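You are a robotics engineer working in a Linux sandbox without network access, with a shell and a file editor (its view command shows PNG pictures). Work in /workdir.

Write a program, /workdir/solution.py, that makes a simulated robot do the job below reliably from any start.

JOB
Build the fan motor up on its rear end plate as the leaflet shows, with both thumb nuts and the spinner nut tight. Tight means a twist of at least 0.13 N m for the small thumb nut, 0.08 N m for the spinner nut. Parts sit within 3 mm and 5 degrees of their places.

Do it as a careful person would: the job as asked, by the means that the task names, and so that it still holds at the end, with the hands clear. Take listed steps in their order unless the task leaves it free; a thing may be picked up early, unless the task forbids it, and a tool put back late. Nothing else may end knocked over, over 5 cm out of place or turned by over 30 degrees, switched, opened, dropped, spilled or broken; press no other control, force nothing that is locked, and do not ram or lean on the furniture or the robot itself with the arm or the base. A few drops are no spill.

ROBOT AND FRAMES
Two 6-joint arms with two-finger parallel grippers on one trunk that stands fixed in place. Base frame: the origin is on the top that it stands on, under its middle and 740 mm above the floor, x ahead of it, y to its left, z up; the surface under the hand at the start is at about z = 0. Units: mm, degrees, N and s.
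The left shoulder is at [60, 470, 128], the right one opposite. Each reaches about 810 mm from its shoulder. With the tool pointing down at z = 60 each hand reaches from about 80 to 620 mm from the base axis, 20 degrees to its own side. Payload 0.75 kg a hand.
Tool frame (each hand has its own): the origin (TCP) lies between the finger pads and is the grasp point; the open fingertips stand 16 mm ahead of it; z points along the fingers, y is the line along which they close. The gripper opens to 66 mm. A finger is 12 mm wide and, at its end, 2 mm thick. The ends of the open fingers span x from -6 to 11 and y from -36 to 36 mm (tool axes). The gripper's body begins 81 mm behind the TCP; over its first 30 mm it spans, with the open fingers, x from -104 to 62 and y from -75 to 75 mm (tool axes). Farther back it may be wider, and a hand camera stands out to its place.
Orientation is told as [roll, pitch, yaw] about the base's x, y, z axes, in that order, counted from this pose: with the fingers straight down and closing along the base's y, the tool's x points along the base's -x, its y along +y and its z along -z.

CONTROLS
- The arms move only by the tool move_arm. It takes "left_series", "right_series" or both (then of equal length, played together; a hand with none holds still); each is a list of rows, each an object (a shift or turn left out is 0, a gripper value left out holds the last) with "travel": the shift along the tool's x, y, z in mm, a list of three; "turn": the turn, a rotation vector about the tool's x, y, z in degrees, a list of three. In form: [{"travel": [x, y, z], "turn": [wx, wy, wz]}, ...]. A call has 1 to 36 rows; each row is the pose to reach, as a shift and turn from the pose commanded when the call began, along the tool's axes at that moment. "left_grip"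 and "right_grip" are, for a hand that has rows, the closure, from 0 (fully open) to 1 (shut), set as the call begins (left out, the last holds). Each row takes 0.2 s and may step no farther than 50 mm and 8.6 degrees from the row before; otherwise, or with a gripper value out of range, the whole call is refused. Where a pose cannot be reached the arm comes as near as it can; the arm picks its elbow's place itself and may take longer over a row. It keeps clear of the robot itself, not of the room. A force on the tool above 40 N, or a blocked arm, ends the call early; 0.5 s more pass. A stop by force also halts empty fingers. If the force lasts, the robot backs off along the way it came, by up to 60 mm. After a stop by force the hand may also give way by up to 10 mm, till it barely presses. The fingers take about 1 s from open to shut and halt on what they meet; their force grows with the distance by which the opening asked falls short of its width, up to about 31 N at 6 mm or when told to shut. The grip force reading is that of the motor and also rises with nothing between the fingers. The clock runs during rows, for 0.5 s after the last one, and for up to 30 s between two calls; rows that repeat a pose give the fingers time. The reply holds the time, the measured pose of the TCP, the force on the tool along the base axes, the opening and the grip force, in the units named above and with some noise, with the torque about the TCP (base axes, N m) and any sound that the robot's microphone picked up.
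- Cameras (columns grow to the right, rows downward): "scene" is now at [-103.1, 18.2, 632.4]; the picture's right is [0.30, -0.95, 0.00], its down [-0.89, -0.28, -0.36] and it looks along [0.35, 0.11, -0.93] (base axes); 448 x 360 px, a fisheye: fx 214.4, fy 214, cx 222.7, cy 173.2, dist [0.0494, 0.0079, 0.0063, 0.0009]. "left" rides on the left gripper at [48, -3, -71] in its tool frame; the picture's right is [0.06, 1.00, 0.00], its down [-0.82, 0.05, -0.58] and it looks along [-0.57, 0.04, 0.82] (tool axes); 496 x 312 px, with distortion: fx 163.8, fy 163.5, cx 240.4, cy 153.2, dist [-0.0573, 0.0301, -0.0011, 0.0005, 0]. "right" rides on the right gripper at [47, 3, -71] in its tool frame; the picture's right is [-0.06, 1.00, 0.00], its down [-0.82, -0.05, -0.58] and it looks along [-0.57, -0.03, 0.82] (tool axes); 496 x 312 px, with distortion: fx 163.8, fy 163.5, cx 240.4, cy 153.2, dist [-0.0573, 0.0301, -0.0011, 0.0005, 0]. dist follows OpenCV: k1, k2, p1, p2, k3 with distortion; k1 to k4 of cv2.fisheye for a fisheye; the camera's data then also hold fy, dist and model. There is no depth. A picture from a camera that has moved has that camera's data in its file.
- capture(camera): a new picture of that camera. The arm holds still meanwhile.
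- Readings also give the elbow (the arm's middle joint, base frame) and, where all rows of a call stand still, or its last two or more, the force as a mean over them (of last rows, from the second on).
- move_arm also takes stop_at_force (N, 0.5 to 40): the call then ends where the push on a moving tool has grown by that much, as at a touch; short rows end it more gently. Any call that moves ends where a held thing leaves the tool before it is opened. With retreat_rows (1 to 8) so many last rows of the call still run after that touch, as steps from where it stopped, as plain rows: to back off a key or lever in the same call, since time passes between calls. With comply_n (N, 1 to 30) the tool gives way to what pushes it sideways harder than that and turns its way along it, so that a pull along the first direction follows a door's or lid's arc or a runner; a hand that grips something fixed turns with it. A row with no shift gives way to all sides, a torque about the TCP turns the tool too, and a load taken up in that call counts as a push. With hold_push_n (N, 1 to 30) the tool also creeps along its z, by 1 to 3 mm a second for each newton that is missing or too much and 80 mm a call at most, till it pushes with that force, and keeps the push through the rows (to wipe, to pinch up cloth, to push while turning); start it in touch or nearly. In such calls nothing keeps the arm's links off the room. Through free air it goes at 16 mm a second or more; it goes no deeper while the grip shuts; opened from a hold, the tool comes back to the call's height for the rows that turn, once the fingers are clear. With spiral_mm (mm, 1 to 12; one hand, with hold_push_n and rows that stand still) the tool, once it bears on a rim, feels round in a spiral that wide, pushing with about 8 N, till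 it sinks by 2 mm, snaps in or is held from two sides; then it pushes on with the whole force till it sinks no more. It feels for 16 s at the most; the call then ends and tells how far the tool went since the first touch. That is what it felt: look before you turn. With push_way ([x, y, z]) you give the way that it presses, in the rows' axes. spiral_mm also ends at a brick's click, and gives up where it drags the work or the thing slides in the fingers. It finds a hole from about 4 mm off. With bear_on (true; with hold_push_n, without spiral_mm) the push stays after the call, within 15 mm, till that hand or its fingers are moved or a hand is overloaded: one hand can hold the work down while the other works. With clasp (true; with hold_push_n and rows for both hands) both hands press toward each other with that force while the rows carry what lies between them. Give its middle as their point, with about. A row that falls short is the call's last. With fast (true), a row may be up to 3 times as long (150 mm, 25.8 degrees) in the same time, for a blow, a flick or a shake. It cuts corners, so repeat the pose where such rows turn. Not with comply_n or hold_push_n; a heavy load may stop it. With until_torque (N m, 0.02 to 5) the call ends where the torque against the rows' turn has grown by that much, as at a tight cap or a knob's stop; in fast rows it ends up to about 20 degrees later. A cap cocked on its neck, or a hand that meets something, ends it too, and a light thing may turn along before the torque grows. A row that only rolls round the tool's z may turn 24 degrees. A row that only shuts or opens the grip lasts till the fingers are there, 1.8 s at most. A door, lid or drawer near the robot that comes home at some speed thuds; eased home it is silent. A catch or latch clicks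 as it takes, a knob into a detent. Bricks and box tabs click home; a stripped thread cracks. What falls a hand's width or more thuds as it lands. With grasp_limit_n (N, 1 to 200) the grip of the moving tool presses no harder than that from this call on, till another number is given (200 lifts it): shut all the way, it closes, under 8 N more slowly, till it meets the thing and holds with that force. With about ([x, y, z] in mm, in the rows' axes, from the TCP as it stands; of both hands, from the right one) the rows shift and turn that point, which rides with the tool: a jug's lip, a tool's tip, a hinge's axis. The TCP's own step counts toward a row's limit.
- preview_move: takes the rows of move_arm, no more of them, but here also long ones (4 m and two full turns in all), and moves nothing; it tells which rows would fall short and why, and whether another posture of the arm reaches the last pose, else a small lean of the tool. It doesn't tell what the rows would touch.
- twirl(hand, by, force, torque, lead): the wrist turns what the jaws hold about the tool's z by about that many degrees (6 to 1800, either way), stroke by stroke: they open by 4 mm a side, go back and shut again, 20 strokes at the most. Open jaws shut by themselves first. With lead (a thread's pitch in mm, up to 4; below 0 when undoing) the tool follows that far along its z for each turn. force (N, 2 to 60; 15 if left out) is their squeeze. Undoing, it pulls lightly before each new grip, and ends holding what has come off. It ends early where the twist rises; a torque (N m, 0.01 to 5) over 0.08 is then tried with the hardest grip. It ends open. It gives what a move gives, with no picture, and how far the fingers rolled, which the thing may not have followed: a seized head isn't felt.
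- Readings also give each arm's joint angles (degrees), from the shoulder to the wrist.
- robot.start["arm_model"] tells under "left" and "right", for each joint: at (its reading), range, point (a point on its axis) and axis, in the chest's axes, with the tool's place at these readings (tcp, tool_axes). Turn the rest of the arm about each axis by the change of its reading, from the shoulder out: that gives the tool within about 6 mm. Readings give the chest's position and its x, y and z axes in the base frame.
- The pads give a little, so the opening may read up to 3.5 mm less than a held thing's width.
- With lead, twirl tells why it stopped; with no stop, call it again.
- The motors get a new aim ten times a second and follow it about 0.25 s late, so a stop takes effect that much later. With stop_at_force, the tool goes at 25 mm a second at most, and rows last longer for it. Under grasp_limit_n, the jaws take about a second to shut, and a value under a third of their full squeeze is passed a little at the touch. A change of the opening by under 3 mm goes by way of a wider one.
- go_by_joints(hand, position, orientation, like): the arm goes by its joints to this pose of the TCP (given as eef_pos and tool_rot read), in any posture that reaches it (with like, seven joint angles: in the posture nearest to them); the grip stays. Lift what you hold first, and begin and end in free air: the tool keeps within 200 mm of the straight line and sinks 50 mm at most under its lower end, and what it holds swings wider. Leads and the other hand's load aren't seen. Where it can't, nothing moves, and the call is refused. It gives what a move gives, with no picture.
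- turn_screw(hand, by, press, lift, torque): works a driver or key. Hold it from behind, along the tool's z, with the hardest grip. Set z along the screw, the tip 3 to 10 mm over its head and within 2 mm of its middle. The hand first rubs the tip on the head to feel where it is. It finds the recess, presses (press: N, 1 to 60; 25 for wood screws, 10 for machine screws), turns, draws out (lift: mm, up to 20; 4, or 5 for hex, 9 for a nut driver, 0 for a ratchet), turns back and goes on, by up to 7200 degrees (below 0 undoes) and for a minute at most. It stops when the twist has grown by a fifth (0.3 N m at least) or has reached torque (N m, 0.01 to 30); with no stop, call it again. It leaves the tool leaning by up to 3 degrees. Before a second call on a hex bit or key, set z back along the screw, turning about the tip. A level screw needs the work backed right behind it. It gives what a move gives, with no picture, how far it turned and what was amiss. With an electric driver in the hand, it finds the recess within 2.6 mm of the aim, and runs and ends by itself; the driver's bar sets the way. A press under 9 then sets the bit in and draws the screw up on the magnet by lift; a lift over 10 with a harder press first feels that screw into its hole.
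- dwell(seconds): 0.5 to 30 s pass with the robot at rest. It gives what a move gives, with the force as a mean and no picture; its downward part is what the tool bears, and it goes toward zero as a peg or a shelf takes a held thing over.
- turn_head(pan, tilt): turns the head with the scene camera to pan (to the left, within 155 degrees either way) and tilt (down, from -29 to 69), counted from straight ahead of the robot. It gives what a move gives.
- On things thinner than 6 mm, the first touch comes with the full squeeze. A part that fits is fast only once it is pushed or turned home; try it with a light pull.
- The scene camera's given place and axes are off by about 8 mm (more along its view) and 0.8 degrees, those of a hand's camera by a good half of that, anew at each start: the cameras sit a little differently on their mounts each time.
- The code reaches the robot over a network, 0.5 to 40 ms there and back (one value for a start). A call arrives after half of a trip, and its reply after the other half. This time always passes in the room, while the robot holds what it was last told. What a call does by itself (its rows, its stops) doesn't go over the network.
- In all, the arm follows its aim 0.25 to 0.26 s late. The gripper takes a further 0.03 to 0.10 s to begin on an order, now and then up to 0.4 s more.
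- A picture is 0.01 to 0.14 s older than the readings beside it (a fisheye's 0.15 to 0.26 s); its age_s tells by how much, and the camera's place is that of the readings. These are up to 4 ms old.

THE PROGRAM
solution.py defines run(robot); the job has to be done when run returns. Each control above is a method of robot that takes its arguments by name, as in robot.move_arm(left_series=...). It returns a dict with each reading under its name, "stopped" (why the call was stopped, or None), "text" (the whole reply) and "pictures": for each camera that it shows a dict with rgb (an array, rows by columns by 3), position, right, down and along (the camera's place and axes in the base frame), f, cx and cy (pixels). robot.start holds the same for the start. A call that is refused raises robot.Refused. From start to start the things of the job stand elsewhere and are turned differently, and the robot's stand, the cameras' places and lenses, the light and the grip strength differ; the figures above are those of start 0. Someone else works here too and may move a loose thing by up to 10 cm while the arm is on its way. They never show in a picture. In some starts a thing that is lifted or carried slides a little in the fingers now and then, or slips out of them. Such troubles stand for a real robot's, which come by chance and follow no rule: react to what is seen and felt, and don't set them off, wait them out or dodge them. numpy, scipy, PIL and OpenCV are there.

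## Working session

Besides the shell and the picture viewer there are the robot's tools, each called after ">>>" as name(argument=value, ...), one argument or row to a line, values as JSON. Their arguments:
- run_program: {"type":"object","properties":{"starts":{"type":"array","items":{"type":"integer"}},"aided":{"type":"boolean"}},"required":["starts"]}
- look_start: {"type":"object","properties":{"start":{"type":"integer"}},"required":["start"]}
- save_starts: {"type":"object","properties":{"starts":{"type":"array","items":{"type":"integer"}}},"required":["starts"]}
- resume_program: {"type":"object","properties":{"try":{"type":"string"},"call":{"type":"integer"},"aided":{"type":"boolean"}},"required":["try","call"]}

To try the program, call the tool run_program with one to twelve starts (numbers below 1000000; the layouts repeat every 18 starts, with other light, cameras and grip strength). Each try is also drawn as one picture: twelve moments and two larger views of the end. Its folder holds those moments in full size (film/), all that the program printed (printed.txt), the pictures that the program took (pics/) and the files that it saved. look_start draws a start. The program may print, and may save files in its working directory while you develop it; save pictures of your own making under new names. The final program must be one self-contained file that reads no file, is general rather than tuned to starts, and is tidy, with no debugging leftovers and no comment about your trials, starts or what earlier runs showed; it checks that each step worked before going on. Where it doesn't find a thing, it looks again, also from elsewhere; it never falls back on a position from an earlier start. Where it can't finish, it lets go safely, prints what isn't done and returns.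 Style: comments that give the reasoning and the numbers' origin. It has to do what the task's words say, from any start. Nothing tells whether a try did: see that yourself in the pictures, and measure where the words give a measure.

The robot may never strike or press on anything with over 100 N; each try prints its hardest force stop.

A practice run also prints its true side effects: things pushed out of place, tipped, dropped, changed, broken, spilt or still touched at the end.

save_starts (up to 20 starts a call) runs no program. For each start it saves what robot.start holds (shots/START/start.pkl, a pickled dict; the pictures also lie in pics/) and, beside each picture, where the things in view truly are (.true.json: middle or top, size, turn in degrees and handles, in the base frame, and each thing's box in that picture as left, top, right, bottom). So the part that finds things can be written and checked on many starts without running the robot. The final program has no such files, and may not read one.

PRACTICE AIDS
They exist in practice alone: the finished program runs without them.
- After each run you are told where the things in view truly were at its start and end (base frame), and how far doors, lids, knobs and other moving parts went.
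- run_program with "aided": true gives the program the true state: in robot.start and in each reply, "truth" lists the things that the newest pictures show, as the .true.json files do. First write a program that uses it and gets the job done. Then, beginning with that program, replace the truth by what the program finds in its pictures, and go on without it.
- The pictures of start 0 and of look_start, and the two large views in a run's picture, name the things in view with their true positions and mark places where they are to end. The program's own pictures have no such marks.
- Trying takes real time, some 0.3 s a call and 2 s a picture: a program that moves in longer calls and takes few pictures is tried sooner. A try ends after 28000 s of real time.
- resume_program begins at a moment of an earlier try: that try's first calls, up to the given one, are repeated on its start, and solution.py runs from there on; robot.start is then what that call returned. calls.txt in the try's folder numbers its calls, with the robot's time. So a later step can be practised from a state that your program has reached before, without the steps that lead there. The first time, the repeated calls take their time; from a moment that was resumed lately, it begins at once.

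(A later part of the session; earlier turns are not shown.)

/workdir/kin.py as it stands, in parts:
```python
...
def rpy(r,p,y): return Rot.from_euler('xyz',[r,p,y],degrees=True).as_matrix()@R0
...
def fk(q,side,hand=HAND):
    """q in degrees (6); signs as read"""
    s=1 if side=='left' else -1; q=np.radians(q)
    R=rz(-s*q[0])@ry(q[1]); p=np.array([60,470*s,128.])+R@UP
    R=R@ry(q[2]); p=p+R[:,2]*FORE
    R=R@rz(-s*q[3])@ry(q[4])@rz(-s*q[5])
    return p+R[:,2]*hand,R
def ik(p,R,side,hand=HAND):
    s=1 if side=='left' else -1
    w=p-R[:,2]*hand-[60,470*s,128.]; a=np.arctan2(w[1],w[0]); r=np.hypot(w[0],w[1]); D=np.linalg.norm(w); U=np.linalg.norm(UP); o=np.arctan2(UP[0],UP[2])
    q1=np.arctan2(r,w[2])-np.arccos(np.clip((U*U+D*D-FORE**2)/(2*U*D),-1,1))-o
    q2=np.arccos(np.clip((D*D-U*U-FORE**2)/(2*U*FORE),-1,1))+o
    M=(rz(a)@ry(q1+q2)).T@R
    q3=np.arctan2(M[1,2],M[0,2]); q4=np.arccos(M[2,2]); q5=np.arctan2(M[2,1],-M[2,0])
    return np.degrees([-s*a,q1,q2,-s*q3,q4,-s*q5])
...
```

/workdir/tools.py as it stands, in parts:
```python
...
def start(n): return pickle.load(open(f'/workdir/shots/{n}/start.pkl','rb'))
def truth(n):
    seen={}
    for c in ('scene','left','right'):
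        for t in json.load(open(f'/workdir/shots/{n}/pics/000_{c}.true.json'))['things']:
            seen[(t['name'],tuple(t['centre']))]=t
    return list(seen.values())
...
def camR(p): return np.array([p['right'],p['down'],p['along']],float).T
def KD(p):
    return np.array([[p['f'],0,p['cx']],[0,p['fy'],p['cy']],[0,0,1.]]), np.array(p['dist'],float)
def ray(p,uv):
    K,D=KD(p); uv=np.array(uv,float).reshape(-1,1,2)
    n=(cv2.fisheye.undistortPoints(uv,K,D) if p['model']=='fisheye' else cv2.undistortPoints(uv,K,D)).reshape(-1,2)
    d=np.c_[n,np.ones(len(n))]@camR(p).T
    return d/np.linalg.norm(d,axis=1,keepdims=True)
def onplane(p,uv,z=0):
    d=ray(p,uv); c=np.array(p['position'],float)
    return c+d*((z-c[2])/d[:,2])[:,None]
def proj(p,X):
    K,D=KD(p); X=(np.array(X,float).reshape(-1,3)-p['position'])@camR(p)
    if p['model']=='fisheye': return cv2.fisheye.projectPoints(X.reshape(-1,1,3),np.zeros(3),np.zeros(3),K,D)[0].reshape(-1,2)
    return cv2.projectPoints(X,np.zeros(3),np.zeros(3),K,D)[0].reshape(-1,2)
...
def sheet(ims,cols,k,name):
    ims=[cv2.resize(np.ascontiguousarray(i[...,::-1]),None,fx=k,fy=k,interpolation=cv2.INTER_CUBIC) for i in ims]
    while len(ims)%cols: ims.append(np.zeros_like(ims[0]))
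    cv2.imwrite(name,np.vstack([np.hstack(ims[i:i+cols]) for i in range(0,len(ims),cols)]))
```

View /workdir/v/a.png

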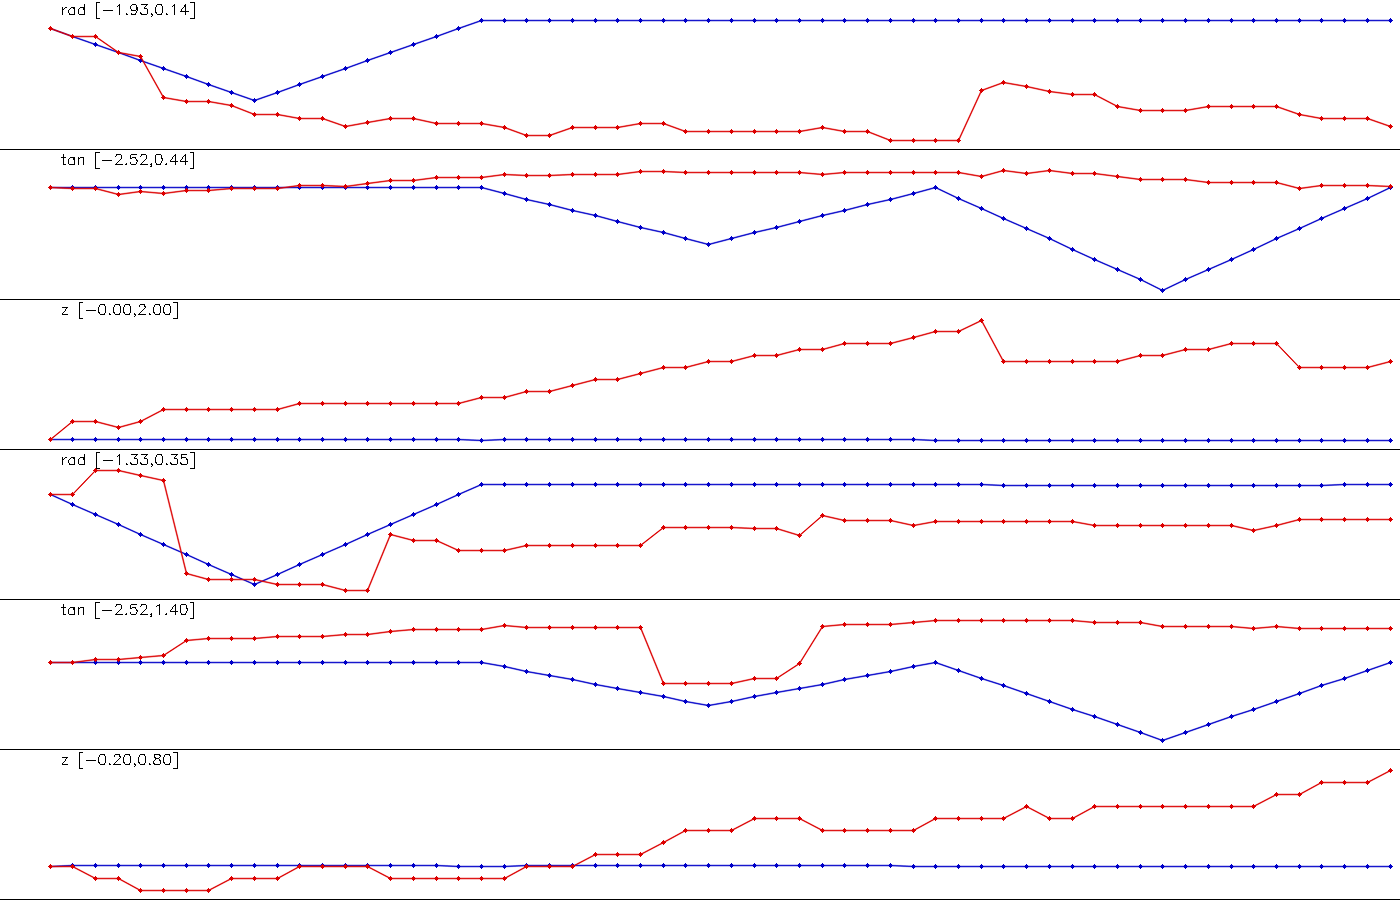

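View /workdir/v/b.png

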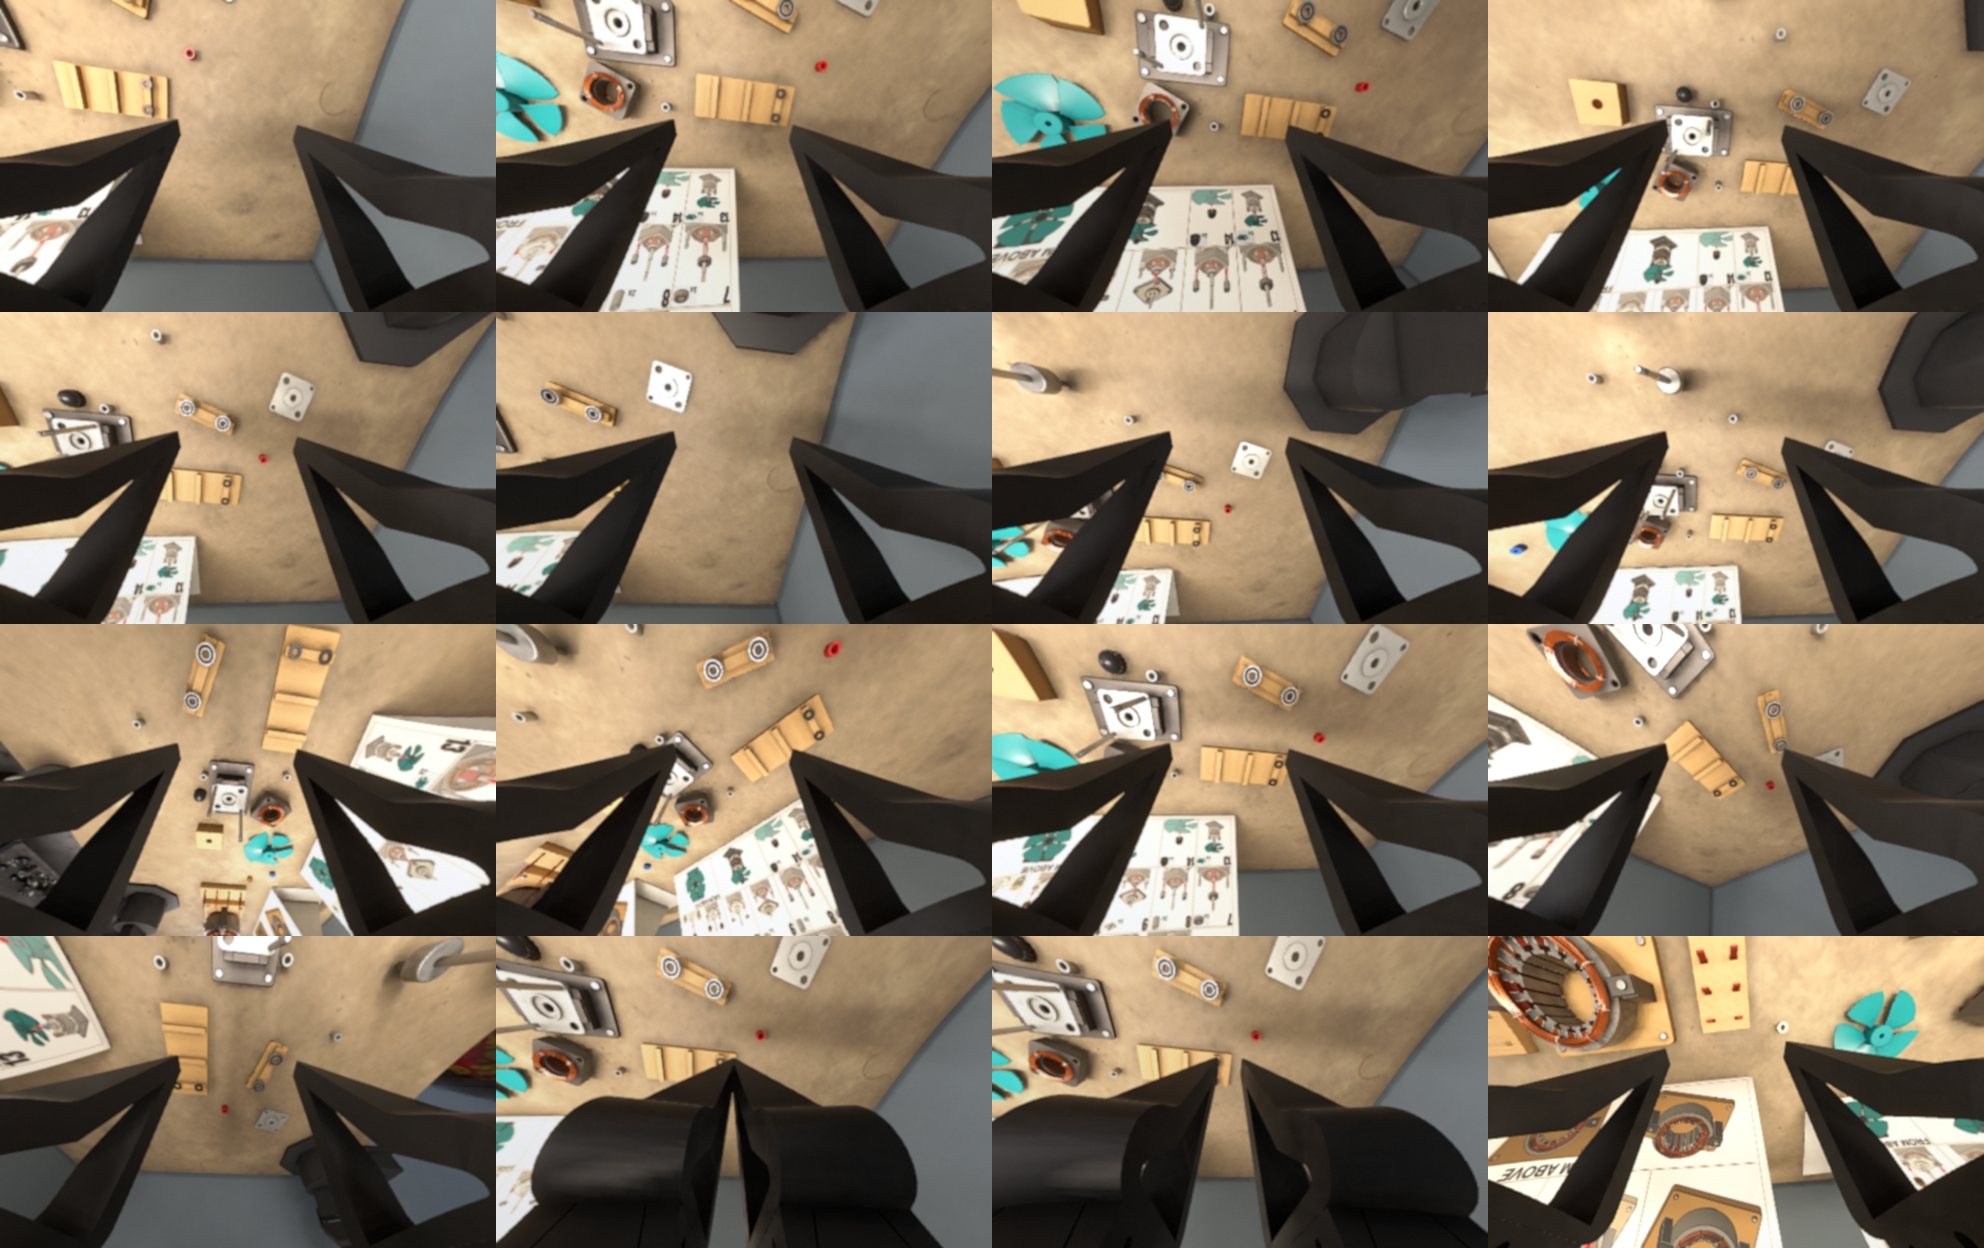

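```bash
cd /workdir; cat > ba0.py <<'E'
from tools import *; from kin import *
import sys, scipy.sparse as sp
from scipy.optimize import least_squares
np.set_printoptions(precision=2,suppress=True,linewidth=200)
def load(files,side):
    V=[]
    for f in files:
        for l in pickle.load(open(f,'rb')):
            if l['pic'] and l.get('side','left')==side and l['r'][side+'_grip_width']>60: V.append(l)
    return V
MASK=np.full((312,496),255,np.uint8)
cv2.fillPoly(MASK,[np.array([[0,150],[60,140],[180,112],[195,130],[135,312],[0,312]]),np.array([[496,150],[420,140],[300,115],[285,135],[350,312],[496,312]])],0)
def pj(Xc,p):
    x=Xc[:,0]/Xc[:,2]; y=Xc[:,1]/Xc[:,2]; k1,k2,p1,p2,_=p['dist']; r=x*x+y*y; d=1+k1*r+k2*r*r
    return np.c_[p['f']*(x*d+2*p1*x*y+p2*(r+2*x*x))+p['cx'],p['fy']*(y*d+p1*(r+2*y*y)+2*p2*x*y)+p['cy']]
def blobs(rgb):
    h=cv2.cvtColor(rgb,cv2.COLOR_RGB2HSV).astype(int); out=[]
    for name,m in (('shaft spacer',((h[...,0]<5)|(h[...,0]>172))&(h[...,1]>150)),('drive collar',(abs(h[...,0]-115)<12)&(h[...,1]>110)&(h[...,2]>50)),('small thumb nut',(abs(h[...,0]-21)<6)&(h[...,1]>185))):
        m=cv2.morphologyEx((m&(MASK>0)).astype(np.uint8),cv2.MORPH_CLOSE,np.ones((3,3)))
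        for c in cv2.findContours(m,0,1)[0]:
            c=cv2.convexHull(c); M=cv2.moments(c)
            if M['m00']>15 and c.min()>1 and c[...,0].max()<494: out.append((name,np.array([M['m10'],M['m01']])/M['m00']))
    return out
def solve(V,T):
    sift=cv2.SIFT_create(contrastThreshold=0.015,enable_precise_upscale=True); F=[]
    for l in V:
        k,d=sift.detectAndCompute(cv2.cvtColor(l['pic']['rgb'],cv2.COLOR_RGB2GRAY),MASK); keep=[i for i,a in enumerate(k) if a.size<8]
        F.append((np.array([k[i].pt for i in keep]),d[keep]))
    par={}
    def find(a):
        while par.setdefault(a,a)!=a: a=par[a]
        return a
    bf=cv2.BFMatcher(); p0=V[0]['pic']; K,D=KD(p0)
    for i in range(len(V)):
        for j in range(i):
            m=[a for a,b in bf.knnMatch(F[i][1],F[j][1],k=2) if a.distance<0.7*b.distance]
            if len(m)<12: continue
            a=np.array([x.queryIdx for x in m]); b=np.array([x.trainIdx for x in m])
            ra,rb=ray(V[i]['pic'],F[i][0][a]),ray(V[j]['pic'],F[j][0][b]); t=V[i]['pic']['position']-V[j]['pic']['position']
            n=np.cross(ra,t); ok=abs((n*rb).sum(1))/np.linalg.norm(n,axis=1)<0.1
            if ok.sum()<12: continue
            a,b=a[ok],b[ok]
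            E,inl=cv2.findEssentialMat(cv2.undistortPoints(F[i][0][a][:,None],K,D),cv2.undistortPoints(F[j][0][b][:,None],K,D),np.eye(3),cv2.RANSAC,0.999,0.6/163)
            if inl is None or inl.sum()<10: continue
            for x,y in zip(a[inl[:,0]>0],b[inl[:,0]>0]): par[find((i,x))]=find((j,y))
    tr={}
    for a in list(par): tr.setdefault(find(a),[]).append(a)
    X=[];obs=[];fixed=[]
    for t in tr.values():
        if len(t)<3 or len({i for i,_ in t})<len(t): continue
        A=np.zeros((3,3)); b=np.zeros(3)
        for i,k in t:
            d=ray(V[i]['pic'],F[i][0][k])[0]; P=np.eye(3)-np.outer(d,d); A+=P; b+=P@V[i]['pic']['position']
        if np.linalg.eigvalsh(A)[0]<0.02: continue
        x=np.linalg.solve(A,b)
        if max(np.linalg.norm(proj(V[i]['pic'],x)[0]-F[i][0][k]) for i,k in t)>15: continue
        obs+=[(i,len(X),*F[i][0][k]) for i,k in t]; X.append(x)
    for t in T:
        o=[(i,len(X),*uv) for i,l in enumerate(V) for n,uv in blobs(l['pic']['rgb']) if n==t['name'] and np.linalg.norm(proj(l['pic'],t['centre'])[0]-uv)<18]
        if len(o)>1: obs+=o; fixed.append(len(X)); X.append(np.array(t['centre'],float))
    X=np.array(X); obs=np.array(obs); vi=obs[:,0].astype(int); xi=obs[:,1].astype(int); n=len(V)
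    C=np.array([l['pic']['position'] for l in V]); Rc=Rot.from_matrix([camR(l['pic']) for l in V])
    def res(z):
        P=z[:6*n].reshape(n,6); Y=z[6*n:].reshape(-1,3); R=(Rot.from_rotvec(P[:,3:],degrees=True)*Rc).as_matrix()
        e=pj(np.einsum('nij,ni->nj',R[vi],Y[xi]-(C+P[:,:3])[vi]),p0)-obs[:,2:]
        return np.r_[e.ravel(),(P*[.01,.01,.01,.02,.02,.02]).ravel(),(Y[fixed]-X[fixed]).ravel()]
    S=sp.lil_matrix((2*len(obs)+6*n+3*len(fixed),6*n+3*len(X)),dtype=int)
    for k in range(len(obs)): S[2*k:2*k+2,6*vi[k]:6*vi[k]+6]=1; S[2*k:2*k+2,6*n+3*xi[k]:6*n+3*xi[k]+3]=1
    for k in range(6*n): S[2*len(obs)+k,k]=1
    for k,f in enumerate(fixed): S[2*len(obs)+6*n+3*k:2*len(obs)+6*n+3*k+3,6*n+3*f:6*n+3*f+3]=1
    from scipy.optimize._numdiff import approx_derivative, group_columns
    from scipy.sparse.linalg import spsolve
    z=np.r_[np.zeros(6*n),X.ravel()]; S=S.tocsr(); g=group_columns(S)
    for it,c in enumerate([10,10,5,3,2,1,1,.7,.5,.5,.5,.5,.5,.5,.5]):
        r=res(z); J=approx_derivative(res,z,method='2-point',abs_step=1e-4,sparsity=(S,g)); w=np.ones(len(r)); w[:2*len(obs)]=np.repeat(1/(1+(r[:2*len(obs)].reshape(-1,2)**2).sum(1)/c/c),2)
        JW=J.multiply(w[:,None]).tocsr(); z-=spsolve((J.T@JW+1e-5*sp.eye(len(z))).tocsc(),JW.T@r)
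    e=np.linalg.norm(res(z)[:2*len(obs)].reshape(-1,2),axis=1); Y=z[6*n:].reshape(-1,3)
    print(len(X),len(obs),'median',np.median(e),'fixed',(Y[fixed]-X[fixed]).round(1).tolist())
    tab=Y[(abs(Y[:,2])<6)&(Y[:,0]<500)]; print('table z',len(tab),np.median(tab[:,2]),np.linalg.lstsq(np.c_[tab[:,:2]/100,np.ones(len(tab))],tab[:,2],rcond=None)[0])
    P=z[:6*n].reshape(n,6)
    for i,l in enumerate(V):
        l['dc']=P[i]; l['n']=((vi==i)&(e<1)).sum()
    return V,Y
if __name__=='__main__':
    V=load(['runs/004_start1/log.pkl','runs/005_start1/log.pkl'],'left'); V,Y=solve(V,truth(1))
    for l in V:
        R=rpy(*l['r']['left_tool_rot']); d=Rot.from_rotvec(l['dc'][3:],degrees=True); arm=np.array(l['r']['left_eef_pos'])-l['pic']['position']
        print(l['n'],np.array(l['r']['left_eef_pos']).round(),round(l['r']['left_tool_rot'][2]),'cam',l['dc'][:3],'tcp',l['dc'][:3]+d.apply(arm)-arm,'rot',l['dc'][3:],'tool',R.T@l['dc'][3:])
    pickle.dump((V,Y),open('exp/ba1.pkl','wb'))
E
time python3 ba0.py
```

```text
724 6323 median 0.16909159213770247 fixed [[0.0, -0.0, 0.0], [-0.0, 0.0, -0.0]]
table z 72 2.4312753483370875 [-0.7  -0.1   4.82]
220 [331.  93. 168.] 0 cam [ 7.15  1.65 -1.78] tcp [ 4.21  7.43 -3.03] rot [1.72 1.86 4.58] tool [-1.72  1.93 -4.54]
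203 [340.  90. 168.] 0 cam [ 7.2   1.6  -2.33] tcp [ 4.29  7.32 -3.57] rot [1.68 1.85 4.56] tool [-1.69  1.91 -4.53]
220 [334.  90. 160.] 0 cam [ 7.58  1.66 -2.05] tcp [ 4.59  7.46 -3.28] rot [1.73 1.86 4.57] tool [-1.72  1.97 -4.53]
218 [321.  90. 161.] 0 cam [ 7.52  1.62 -2.08] tcp [ 4.6   7.47 -3.21] rot [1.77 1.77 4.6 ] tool [-1.75  1.89 -4.56]
209 [328.  91. 168.] 0 cam [ 7.91  1.22 -1.59] tcp [ 4.92  7.1  -2.89] rot [1.75 1.91 4.61] tool [-1.78  1.97 -4.57]
233 [330. 100. 162.] 0 cam [ 7.22  1.6  -2.03] tcp [ 4.22  7.38 -3.22] rot [1.72 1.84 4.59] tool [-1.71  1.95 -4.55]
217 [331.  93. 168.] 0 cam [ 7.7   1.57 -2.  ] tcp [ 4.75  7.36 -3.27] rot [1.67 1.87 4.61] tool [-1.7   1.93 -4.58]
225 [331.  81. 167.] 0 cam [ 7.68  1.39 -1.75] tcp [ 4.81  7.2  -2.99] rot [1.73 1.84 4.59] tool [-1.75  1.9  -4.55]
219 [330.  87. 161.] 0 cam [ 7.63  1.48 -1.99] tcp [ 4.67  7.33 -3.18] rot [1.74 1.82 4.6 ] tool [-1.74  1.93 -4.56]
202 [329.  89. 171.] 0 cam [ 7.88  1.52 -1.94] tcp [ 4.84  7.34 -3.14] rot [1.76 1.86 4.57] tool [-1.73  1.99 -4.52]
206 [330.  88. 164.] 0 cam [ 7.48  1.52 -1.88] tcp [ 4.5   7.36 -3.1 ] rot [1.77 1.86 4.59] tool [-1.78  1.95 -4.55]
212 [331.  89. 154.] 0 cam [ 7.49  1.22 -1.93] tcp [ 4.52  7.05 -3.21] rot [1.72 1.88 4.6 ] tool [-1.74  1.95 -4.56]
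215 [330.  91. 161.] 0 cam [ 7.61  1.35 -1.67] tcp [ 4.6   7.17 -2.88] rot [1.74 1.87 4.61] tool [-1.73  1.98 -4.57]
202 [337.  91. 198.] 0 cam [ 7.77  1.37 -2.2 ] tcp [ 4.77  7.11 -3.5 ] rot [1.7  1.91 4.54] tool [-1.73  1.97 -4.5 ]
178 [324.  90. 142.] 0 cam [ 7.69  1.42 -1.33] tcp [ 4.62  7.33 -2.58] rot [1.78 1.91 4.65] tool [-1.76  2.04 -4.61]
176 [292.  89. 143.] 0 cam [ 7.97  1.07 -1.15] tcp [ 5.2   7.03 -2.26] rot [1.82 1.71 4.62] tool [-1.82  1.83 -4.58]
154 [332. 104. 199.] 39 cam [ 8.63  3.05 -3.13] tcp [ 3.29  7.99 -3.04] rot [1.95 2.02 4.5 ] tool [-2.84  0.35 -4.47]
141 [321.  93. 154.] 40 cam [ 8.62  3.26 -2.69] tcp [ 3.21  8.27 -2.57] rot [1.97 2.03 4.6 ] tool [-2.86  0.28 -4.57]
127 [296.  75. 148.] 40 cam [ 8.85  3.31 -3.08] tcp [ 3.52  8.49 -2.79] rot [2.11 1.91 4.62] tool [-2.89  0.16 -4.59]
66 [322. 109. 188.] 79 cam [ 9.04  4.81 -4.32] tcp [ 2.21  7.67 -2.35] rot [2.26 2.37 4.4 ] tool [-2.88 -1.72 -4.34]
65 [323.  93. 153.] 80 cam [ 8.8   5.45 -4.15] tcp [ 1.92  8.24 -2.38] rot [2.14 2.42 4.5 ] tool [-2.79 -1.72 -4.47]
51 [314.  64. 148.] 80 cam [ 8.56  5.82 -4.72] tcp [ 1.81  8.62 -2.92] rot [2.14 2.27 4.52] tool [-2.67 -1.71 -4.48]
50 [309. 105. 192.] 118 cam [ 8.27  5.39 -5.27] tcp [ 1.6   5.88 -2.15] rot [2.31 2.73 4.51] tool [-1.39 -3.37 -4.45]
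36 [320.  90. 153.] 118 cam [ 6.97  6.44 -5.59] tcp [ 0.51  6.77 -2.77] rot [2.1  2.59 4.52] tool [-1.28 -3.13 -4.48]
24 [335.  69. 149.] 118 cam [ 6.43  6.97 -5.89] tcp [ 0.02  7.21 -3.06] rot [2.07 2.51 4.49] tool [-1.28 -3.06 -4.45]
128 [333.  76. 186.] -40 cam [ 6.52  1.97 -1.55] tcp [ 5.82  6.59 -3.32] rot [1.34 1.93 4.49] tool [ 0.32  2.43 -4.44]
137 [322.  90. 142.] -40 cam [ 5.93  1.28 -1.26] tcp [ 5.35  5.97 -3.1 ] rot [1.34 1.95 4.57] tool [ 0.3   2.43 -4.52]
153 [298. 108. 141.] -40 cam [ 5.19  0.82 -1.17] tcp [ 4.75  5.7  -2.99] rot [1.44 1.87 4.66] tool [ 0.15  2.43 -4.62]
55 [322.  72. 198.] -79 cam [ 5.01  1.99 -1.83] tcp [ 5.54  4.59 -3.28] rot [1.32 2.28 4.56] tool [ 2.05  1.76 -4.52]
54 [319.  88. 142.] -80 cam [ 3.56  1.62 -1.62] tcp [ 4.29  4.24 -3.03] rot [1.36 2.11 4.62] tool [ 1.95  1.73 -4.56]
54 [315. 119. 143.] -80 cam [ 3.44  1.7  -2.03] tcp [ 4.17  3.91 -3.22] rot [1.04 2.14 4.62] tool [ 2.03  1.42 -4.57]
16 [397. 362. 195.] 0 cam [ 3.11  2.16 -1.99] tcp [-0.64  5.29 -3.04] rot [0.77 2.35 4.28] tool [ 0.21  2.39 -4.32]
162 [400. 162. 193.] 0 cam [ 6.27  1.88 -2.1 ] tcp [ 2.58  6.84 -2.93] rot [2.12 2.26 4.03] tool [-1.17  2.32 -4.36]
147 [388.  70. 189.] 0 cam [ 5.05  5.08 -9.86] tcp [  0.35  12.15 -10.73] rot [3.73 2.94 3.78] tool [-2.82  3.   -4.45]
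163 [267.  59. 186.] 0 cam [ 8.31  1.41 -0.47] tcp [ 5.24  7.18 -0.94] rot [2.73 1.77 3.92] tool [-1.79  1.91 -4.37]
102 [266. 238. 193.] 0 cam [ 6.06 -0.18  0.45] tcp [ 2.36  5.   -0.34] rot [2.22 2.23 4.23] tool [-1.23  2.3  -4.58]
3 [270. 429. 196.] 0 cam [ 2.94 -0.81  0.1 ] tcp [-0.96  2.34 -1.04] rot [0.69 2.48 4.47] tool [ 0.3   2.49 -4.5 ]
30 [156. 274. 195.] 0 cam [6.52 1.17 5.12] tcp [2.8  6.63 4.31] rot [2.47 2.27 4.02] tool [-1.55  2.35 -4.42]
85 [168. 112. 191.] 0 cam [7.91 1.66 2.25] tcp [4.98 7.61 1.77] rot [2.82 1.71 3.91] tool [-1.94  1.78 -4.38]
38 [314. 166. 181.] -90 cam [ 3.85  3.02 -2.19] tcp [ 4.14  4.27 -2.96] rot [0.87 2.58 4.52] tool [ 2.63  0.85 -4.5 ]
152 [300. 159. 174.] -45 cam [ 4.8   0.93 -1.2 ] tcp [ 4.48  5.28 -2.96] rot [1.27 1.96 4.62] tool [ 0.62  2.3  -4.6 ]
209 [290. 144. 177.] 0 cam [ 7.65  0.95 -0.56] tcp [ 4.59  6.75 -1.84] rot [1.76 1.94 4.59] tool [-1.71  2.02 -4.58]
115 [298. 126. 178.] 45 cam [ 8.57  2.91 -2.85] tcp [ 2.9   7.74 -2.31] rot [2.14 2.   4.6 ] tool [-2.94  0.02 -4.6 ]
45 [313. 116. 177.] 89 cam [ 8.28  4.84 -4.45] tcp [ 1.45  7.14 -2.07] rot [2.36 2.41 4.42] tool [-2.52 -2.26 -4.41]
real	1m3.752s
user	0m53.654s
sys	0m4.336s
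```

```bash
cd /workdir; cat > fit0.py <<'E'
from tools import *; from kin import *
from scipy.optimize import least_squares
np.set_printoptions(precision=2,suppress=True,linewidth=200)
V,Y=pickle.load(open('exp/ba1.pkl','rb')); V=[l for l in V if l['n']>30]
for l in V:
    l['p']=np.array(l['r']['left_eef_pos']); l['R']=rpy(*l['r']['left_tool_rot']); l['q']=ik(l['p'],l['R'],'left')
    l['m']=l['R'].T@(l['pic']['position']-l['p']); l['M']=l['R'].T@camR(l['pic'])
m=np.mean([l['m'] for l in V],0); M=Rot.from_matrix([l['M'] for l in V]).mean().as_matrix()
print(m,np.std([l['m'] for l in V],0)); print(M.round(4).tolist())
def model(z,l):
    q=l['q'].copy(); a=np.radians(q); 
    r1=305.9*np.sin(a[1]+0.196); r2=300*np.sin(a[1]+a[2])
    q+=z[:6]; q[1]+=z[6]*(r1+r2*.75)/400; q[2]+=z[7]*r2/300; q[4]+=z[8]*np.sin(a[1]+a[2]+a[4])
    p,R=fk(q,'left'); 
    R2=R@Rot.from_rotvec(z[19:22],degrees=True).as_matrix()
    c=p+R@(m+z[9:12]); G=Rot.from_rotvec(z[12:15],degrees=True).as_matrix()
    return G@(c-[300,100,0])*(1+z[18]/100)+[300,100,0]+z[15:18],G@R2@M
def res(z):
    o=[]
    for l in V:
        c,R=model(z,l); w=min(1,l['n']/150)**.5
        o.append(w*np.r_[c-l['pic']['position']-l['dc'][:3],3*Rot.from_matrix(R@(Rot.from_rotvec(l['dc'][3:],degrees=True).as_matrix()@camR(l['pic'])).T).as_rotvec(degrees=True)])
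    return np.r_[np.ravel(o),z*.03]
s=least_squares(res,np.zeros(22),loss='soft_l1',f_scale=.5); z=s.x
print('joint',z[:6],'flex',z[6:9],'mount',z[9:12],z[19:22],'gauge',z[12:19])
e=s.fun[:6*len(V)].reshape(-1,6); print(np.sqrt((e**2).mean(0))/[1,1,1,3,3,3])
for l,x in list(zip(V,e))[12:]: print(l['n'],l['p'].round(),round(l['r']['left_tool_rot'][2]),x/[1,1,1,3,3,3]/min(1,l['n']/150)**.5)
E
python3 fit0.py
```

```text
[ 46.98  -3.23 -71.89] [0.55 0.48 0.21]
[[0.0598, -0.8169, -0.5737], [0.9982, 0.0492, 0.0341], [0.0004, -0.5747, 0.8183]]
joint [-0.62 -0.33 15.72  0.36  2.83  2.02] flex [  0.56 -16.79  -0.72] mount [-0.53  0.1   4.75] [-0.07 -0.58 -2.07] gauge [ 0.07  1.11 -0.13  1.18 -1.68 -1.01 -0.45]
[0.26 0.31 0.31 0.07 0.07 0.05]
215 [330.  91. 161.] 0 [ 0.02  0.06 -0.   -0.03 -0.03 -0.05]
202 [337.  91. 198.] 0 [-0.07  0.47  0.01 -0.03 -0.02  0.04]
178 [324.  90. 142.] 0 [-0.41  0.08 -0.46  0.05 -0.03 -0.05]
176 [292.  89. 143.] 0 [-0.41  0.4  -0.31  0.09  0.05 -0.06]
154 [332. 104. 199.] 39 [ 0.32 -0.06  0.15 -0.03  0.07  0.03]
141 [321.  93. 154.] 40 [-0.04 -0.16 -0.29  0.11  0.03  0.05]
127 [296.  75. 148.] 40 [-0.04 -0.25 -0.29  0.1   0.07  0.  ]
66 [322. 109. 188.] 79 [-0.04  0.18  0.15 -0.11 -0.05  0.07]
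65 [323.  93. 153.] 80 [-0.27 -0.42 -0.46  0.07  0.01  0.11]
51 [314.  64. 148.] 80 [ 0.25 -0.62 -0.26  0.11  0.08  0.02]
50 [309. 105. 192.] 118 [-0.49  0.62  0.17 -0.18 -0.1   0.09]
36 [320.  90. 153.] 118 [ 0.25 -0.32 -0.42  0.03  0.15  0.14]
128 [333.  76. 186.] -40 [-0.3  -0.19 -0.18  0.01 -0.05  0.11]
137 [322.  90. 142.] -40 [-0.19 -0.45 -0.21  0.16  0.01  0.11]
153 [298. 108. 141.] -40 [ 0.02  0.22 -0.49  0.12  0.18 -0.02]
55 [322.  72. 198.] -79 [-0.29  0.61 -0.33 -0.16 -0.05  0.07]
54 [319.  88. 142.] -80 [ 0.4   0.32 -0.35 -0.08  0.1   0.03]
54 [315. 119. 143.] -80 [ 0.11  0.04 -0.42  0.23  0.25  0.08]
162 [400. 162. 193.] 0 [-0.72  0.2  -1.07  0.17  0.05 -0.07]
147 [388.  70. 189.] 0 [ 0.68 -0.94  0.25 -0.1  -0.13  0.01]
163 [267.  59. 186.] 0 [-0.26  0.67 -0.29  0.02 -0.1  -0.12]
102 [266. 238. 193.] 0 [-0.09  0.11  0.26  0.09 -0.05 -0.18]
85 [168. 112. 191.] 0 [ 0.61 -0.7  -0.55 -0.02 -0.17 -0.03]
38 [314. 166. 181.] -90 [-0.46 -1.05  0.62  0.08 -0.07  0.1 ]
152 [300. 159. 174.] -45 [ 0.41 -0.51  0.45  0.04  0.12 -0.03]
209 [290. 144. 177.] 0 [-0.13 -0.08  0.11 -0.01 -0.12 -0.01]
115 [298. 126. 178.] 45 [ 0.21 -0.14  0.77 -0.04  0.06 -0.03]
45 [313. 116. 177.] 89 [ 0.38  0.16  0.33 -0.16  0.07  0.16]
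```

```bash
cd /workdir; python3 - <<'E'
from tools import *; from kin import *
np.set_printoptions(precision=2,suppress=True,linewidth=200)
for side in ('left','right'):
  o=[]
  for n in range(18):
    s=start(n); R=rpy(*s[side+'_tool_rot']); p=s['pictures'][side]
    o.append(np.r_[R.T@(p['position']-s[side+'_eef_pos']),Rot.from_matrix(R.T@camR(p)).as_rotvec(degrees=True)])
  o=np.array(o); print(side,o.mean(0),o.std(0))
log=pickle.load(open('runs/004_start1/log.pkl','rb'))
for l in log:
    if l['pic']:
        R=rpy(*l['r']['left_tool_rot']); p=l['pic']; print(l['tag'],R.T@(p['position']-l['r']['left_eef_pos']),Rot.from_matrix(R.T@camR(p)).as_rotvec(degrees=True),p['age_s'])
E
```

```text
left [ 47.7   -2.57 -71.86 -28.07 -26.47  83.63] [0.68 0.73 0.15 0.06 0.05 0.06]
right [ 47.31   2.89 -71.5  -26.86 -28.53  90.21] [0.56 0.59 0.15 0.06 0.07 0.06]
a [ 46.47  -3.46 -71.64] [-28.03 -26.47  83.64] 0.034
step0 [ 46.36  -3.21 -72.01] [-28.03 -26.48  83.61] 0.034
step0 [ 46.95  -3.24 -71.94] [-28.03 -26.43  83.57] 0.023
step0 [ 46.55  -3.54 -72.15] [-28.07 -26.47  83.63] 0.023
step0 [ 46.73  -3.32 -71.7 ] [-28.   -26.44  83.62] 0.022
step1 [ 46.66  -3.56 -71.85] [-28.06 -26.45  83.59] 0.031
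step1 [ 46.83  -3.42 -71.8 ] [-28.   -26.49  83.66] 0.04
step1 [ 46.33  -3.2  -71.7 ] [-28.   -26.42  83.64] 0.039
step1 [ 46.93  -3.46 -71.92] [-28.02 -26.38  83.66] 0.049
step2 [ 46.91  -3.38 -72.11] [-28.11 -26.45  83.6 ] 0.038
step2 [ 46.38  -3.54 -71.76] [-28.01 -26.42  83.61] 0.047
step2 [ 46.76  -3.29 -71.82] [-28.05 -26.45  83.59] 0.023
step2 [ 46.76  -3.24 -71.75] [-28.05 -26.45  83.59] 0.022
view [ 46.44  -3.33 -72.  ] [-28.02 -26.49  83.64] 0.046
view [ 46.74  -3.31 -71.55] [-28.03 -26.47  83.62] 0.035
view [ 46.77  -3.3  -71.6 ] [-28.03 -26.39  83.58] 0.036
view [ 47.1   -3.77 -71.91] [-28.05 -26.45  83.59] 0.023
view [ 47.34  -4.   -71.59] [-28.01 -26.4   83.68] 0.036
view [ 47.2   -3.9  -72.23] [-28.02 -26.44  83.64] 0.026
view [ 48.04  -3.55 -71.93] [-28.11 -26.41  83.54] 0.024
view [ 48.15  -3.79 -71.52] [-28.08 -26.39  83.63] 0.047
view [ 48.1   -3.75 -71.98] [-28.11 -26.42  83.57] 0.027
view [ 48.25  -3.47 -72.01] [-28.11 -26.36  83.67] 0.038
view [ 48.41  -3.45 -71.87] [-28.15 -26.41  83.68] 0.027
view [ 48.88  -3.28 -71.88] [-28.05 -26.36  83.64] 0.028
view [ 46.52  -2.87 -71.98] [-28.04 -26.46  83.67] 0.036
view [ 46.99  -2.68 -71.73] [-28.01 -26.54  83.65] 0.026
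view [ 46.57  -2.61 -72.09] [-28.09 -26.48  83.61] 0.039
view [ 46.69  -2.04 -71.86] [-28.08 -26.53  83.66] 0.036
view [ 46.96  -2.23 -71.7 ] [-28.06 -26.56  83.6 ] 0.025
view [ 47.09  -2.27 -72.05] [-28.08 -26.51  83.65] 0.049
```

```bash
cd /workdir
cat > exp/arm1.py <<'E'
import numpy as np, cv2, pickle, time
from scipy.spatial.transform import Rotation as Rot
E
sed -n '3,$p' kin.py >> exp/arm1.py; cat >> exp/arm1.py <<'E'
BAND=np.array([.27,.55,.45,.25,.12,.27])
def sag(q):
    a=np.radians(q); r1=305.9*np.sin(a[1]+.196); r2=300*np.sin(a[1]+a[2])
    return np.array([0,.45*(r1+r2*.75)/400,.45*r2/300,0,0,0])
class Arm:
    def __init__(s,robot,side):
        s.robot=robot; s.side=side; s.read(robot.start); s.u=s.q-sag(s.q); s.s=np.zeros(6); s.log=[]
    def read(s,r):
        s.r=r; s.p=np.array(r[s.side+'_eef_pos'],float); s.R=rpy(*r[s.side+'_tool_rot']); s.q=ik(s.p,s.R,s.side)
    def reset(s,p,o):
        s.read(s.robot.go_by_joints(hand=s.side,position=list(map(float,p)),orientation=o)); s.u=ik(np.array(p,float),rpy(*o),s.side); s.s=np.zeros(6)
    def send(s,us,grip=None,**kw):
        p0,R0=fk(s.u,s.side); rows=[]
        for u in us:
            p,R=fk(u,s.side); rows.append({'travel':(R0.T@(p-p0)).tolist(),'turn':Rot.from_matrix(R0.T@R).as_rotvec(degrees=True).tolist()})
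        a={s.side+'_series':rows}
        if grip is not None: a[s.side+'_grip']=grip
        s.read(s.robot.move_arm(**a,**kw)); s.u=np.array(us[-1]); return s.r
    def go(s,p,R,step=35,hold=1,**kw):
        p=np.array(p,float); w=Rot.from_matrix(R@s.R.T).as_rotvec()
        n=int(max(1,np.ceil(np.linalg.norm(p-s.p)/step),np.ceil(np.degrees(np.linalg.norm(w))/6.5)))
        qs=[s.q]+[ik(s.p+(p-s.p)*i/n,Rot.from_rotvec(w*i/n).as_matrix()@s.R,s.side) for i in range(1,n+1)]
        assert np.linalg.norm(fk(qs[-1],s.side)[0]-p)<.1,'out of reach'
        off=s.u+sag(s.q)-s.q-s.s; st=s.s.copy(); us=[]
        for a,b in zip(qs,qs[1:]):
            st=np.where(abs(b-a)>.03,np.sign(b-a)*BAND,st); us.append(b-sag(b)+st+off)
        q0,u0,s0=s.q,s.u,s.s
        s.send(us+[us[-1]]*hold,**kw)
        raw=s0+(s.u+sag(s.q)-u0-sag(q0))-(s.q-q0)
        s.s=np.clip(raw,-1.6*BAND,1.6*BAND); moved=abs(s.q-q0)>.15
        s.s=np.where(moved&(np.sign(s.q-q0)==np.sign(st)),st,s.s)
        s.log.append(dict(want=qs[-1],q=s.q,u=s.u,q0=q0,p=s.p,pw=p,n=n,hold=hold))
        return s.r
    def still(s,n=1,**kw): return s.send([s.u]*n,**kw)
E
cat exp/arm1.py > solution.py; cat >> solution.py <<'E'
def run(robot):
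    L=Arm(robot,'left'); Rt=Arm(robot,'right'); log=[]; D=rpy(0,0,0)
    def shot(a,tag):
        a.still(2); o=L if a is Rt else Rt
        log.append(dict(tag=tag,side=a.side,r={k:v for k,v in a.r.items() if k!='pictures'},pic=robot.capture(camera=a.side)['pictures'][a.side]))
    L.reset([300,400,280],[0,0,0]); Rt.reset([300,-400,280],[0,0,0])
    L.go([330,380,110],rpy(0,10,0))
    for g in (0,.3,.55,.8,1): L.still(5,grip=g); shot(L,'finger')
    L.still(5,grip=.7); L.go([330,330,220],D); L.go([300,60,260],D)
    Rt.go([300,-200,260],rpy(0,0,90)); Rt.go([300,-130,270],rpy(0,-45,90))
    for yaw in (0,45,90): L.go([300,60,260],rpy(0,0,yaw)); shot(Rt,'gripper')
    L.go([330,330,250],D,grip=0)
    for p,pit in (([330,-90,200],-20),([320,-70,160],-30)):
        Rt.go(p,rpy(0,pit,90)); shot(Rt,'side')
    Rt.go([300,-150,250],rpy(0,0,90)); Rt.go([300,-200,250],D)
    def close(a,name,p,z,yaws):
        for yaw in yaws:
            R=rpy(0,0,yaw); t=np.array([p[0],p[1],0.])-([4,7,0] if a is L else 0)+6*R[:,0]
            a.go(t+[0,0,175],R); a.go(t+[0,0,z],R); shot(a,name); a.go(t+[0,0,175],R)
    close(L,'stator',[233,408],75,(0,45)); close(L,'washer',[433,283],60,(0,)); close(L,'sleeve',[303,238],55,(0,)); close(L,'bearing',[251,216],60,(60,))
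    close(L,'nut',[236,23],55,(45,)); close(L,'plate',[244,116],75,(-45,))
    close(L,'fixture',[319,90],150,(-45,0,45,90))
    close(L,'rotor',[192,173],165,(0,)); close(L,'rotor',[132,173],165,(0,))
    L.go([300,200,200],D); rng=np.random.default_rng(0); conv=[]
    for k in range(8):
        t=np.array([320,120,170])+rng.uniform(-1,1,3)*(15 if k%2 else 3); e=[]
        for i in range(6): L.go(t,D,hold=0); e.append((L.p-t).round(1))
        conv.append(e)
    L.go([300,400,250],D)
    close(Rt,'impeller',[392,-91],70,(0,)); close(Rt,'collar',[182,-146],55,(0,)); close(Rt,'spinner',[113,-5],65,(-90,))
    pickle.dump(log,open('log.pkl','wb')); pickle.dump((L.log,Rt.log,conv),open('moves.pkl','wb'))
E
```

```text
(no output)
```

>>> run_program(
  starts=[1],
)

```text
start 1: the program ran to its end; ended at 182 s after 171 calls; force stops 0; side effects: none; picture: runs/006_start1/film.png
truly, at the start (base frame, mm): motor bearing middle [256.0, 190.0, 21.0], turned -78.0 degrees; motor bearing middle [246.0, 243.0, 21.0], turned -78.0 degrees; stud sleeve middle [293.0, -113.0, 8.0], turned 32.0 degrees; stud sleeve middle [303.0, 238.0, 8.0], turned -110.0 degrees; stud sleeve middle [171.0, -12.0, 8.0], turned 135.0 degrees; stud sleeve middle [403.0, 63.0, 8.0], turned -2.0 degrees; wound stator middle [233.0, 408.0, 18.0], turned 82.0 degrees; motor rotor middle [172.0, 173.0, 64.0], turned -126.0 degrees; shaft spacer middle [460.0, 46.0, 7.0], turned 66.0 degrees; front end plate middle [244.0, 116.0, 9.0], turned -172.0 degrees; fibre washer middle [449.0, 275.0, 18.0], turned -118.0 degrees; fibre washer middle [418.0, 292.0, 18.0], turned -118.0 degrees; drive collar middle [182.0, -146.0, 5.0], turned 83.0 degrees; fan impeller middle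 [392.0, -91.0, 11.0], turned 106.0 degrees; small thumb nut middle [236.0, 23.0, 7.0], turned 53.0 degrees; small thumb nut middle [218.0, -117.0, 7.0], turned -163.0 degrees
truly, at the end (base frame, mm): motor bearing middle [256.0, 190.0, 21.0], turned -78.0 degrees; motor bearing middle [246.0, 243.0, 21.0], turned -78.0 degrees; stud sleeve middle [303.0, 238.0, 8.0], turned -110.0 degrees; stud sleeve middle [171.0, -12.0, 8.0], turned 135.0 degrees; stud sleeve middle [403.0, 63.0, 8.0], turned -2.0 degrees; wound stator middle [233.0, 408.0, 18.0], turned 82.0 degrees; motor rotor middle [172.0, 173.0, 64.0], turned -126.0 degrees; shaft spacer middle [460.0, 46.0, 7.0], turned 66.0 degrees; front end plate middle [244.0, 116.0, 9.0], turned -172.0 degrees; drive collar middle [182.0, -146.0, 5.0], turned 83.0 degrees; fan impeller middle [392.0, -91.0, 11.0], turned 106.0 degrees; small thumb nut middle [236.0, 23.0, 7.0], turned 53.0 degrees; small thumb nut middle [218.0, -117.0, 7.0], turned -163.0 degrees; spinner nut middle [113.0, -5.0, 12.0], turned -34.0 degrees; rotor block middle [275.0, -45.0, 13.0], turned -90.0 degrees; bearing rest middle [251.0, 217.0, 9.0], turned -78.0 degrees
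```

```bash
cd /workdir; python3 - <<'E'
from tools import *
np.set_printoptions(precision=2,suppress=True,linewidth=200)
log=pickle.load(open('runs/006_start1/log.pkl','rb')); print([(i,l['tag']) for i,l in enumerate(log)])
sheet([l['pic']['rgb'] for l in log if l['tag'] in('gripper','side')]+[log[2]['pic']['rgb']],2,1.9,'v/a.png')
sheet([l['pic']['rgb'][:170,140:340] for l in log[10:]],4,2.4,'v/b.png')
a,b,conv=pickle.load(open('runs/006_start1/moves.pkl','rb'))
for c in conv: print(' '.join(str(x) for x in c))
E
```

```text
[(0, 'finger'), (1, 'finger'), (2, 'finger'), (3, 'finger'), (4, 'finger'), (5, 'gripper'), (6, 'gripper'), (7, 'gripper'), (8, 'side'), (9, 'side'), (10, 'stator'), (11, 'stator'), (12, 'washer'), (13, 'sleeve'), (14, 'bearing'), (15, 'nut'), (16, 'plate'), (17, 'fixture'), (18, 'fixture'), (19, 'fixture'), (20, 'fixture'), (21, 'rotor'), (22, 'rotor'), (23, 'impeller'), (24, 'collar'), (25, 'spinner')]
[ 1.3  0.1 -0.7] [ 0.1  0.3 -0.8] [-0.5 -0.7 -1.7] [0.9 0.5 0.2] [-0.2 -0.2  1.3] [-0.5  1.  -2.1]
[ 0.  -1.3  1.1] [0.3 1.5 0.2] [-0.3 -0.8  1.6] [-0.1  1.   1. ] [ 1.6  2.  -1.4] [-1.6 -1.4  2.8]
[1.1 1.7 3.2] [ 0.1 -2.1  0. ] [ 0.6  1.6 -1.3] [-0.2 -0.3 -1. ] [ 0.7  0.1 -1. ] [-1.  -0.6  1. ]
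[ 0.4  0.8 -0.9] [-1.  -0.9 -1.6] [ 0.2 -0.4 -1.5] [-1.6 -0.7 -0.1] [0.2 0.  2.3] [-1.5 -0.5 -2. ]
[ 1.  -2.1  1.2] [-0.6  0.4 -2.3] [-0.3  0.2  0.2] [ 0.5 -0.2  0.3] [1.6 2.3 1.2] [-0.1 -0.1  2.5]
[ 0.   1.4 -0.2] [-0.5  0.2  1.5] [-0.7 -0.5  1.8] [ 1.3  2.7 -0.5] [-1.1 -0.4  0.6] [ 0.3 -1.   2.9]
[-1.1  0.2  2. ] [ 0.3 -1.6  0.4] [-1.1 -0.5 -0.4] [ 0.5 -0.1  0. ] [-0.9 -0.3 -1.3] [-3.  -0.5 -1. ]
[ 0.4  0.9 -1.7] [-0.9 -0.1  0.8] [0.4 0.2 0.7] [ 0.1 -1.1 -0.3] [-1.   0.9 -1.2] [-0.6 -1.9  2.4]
```

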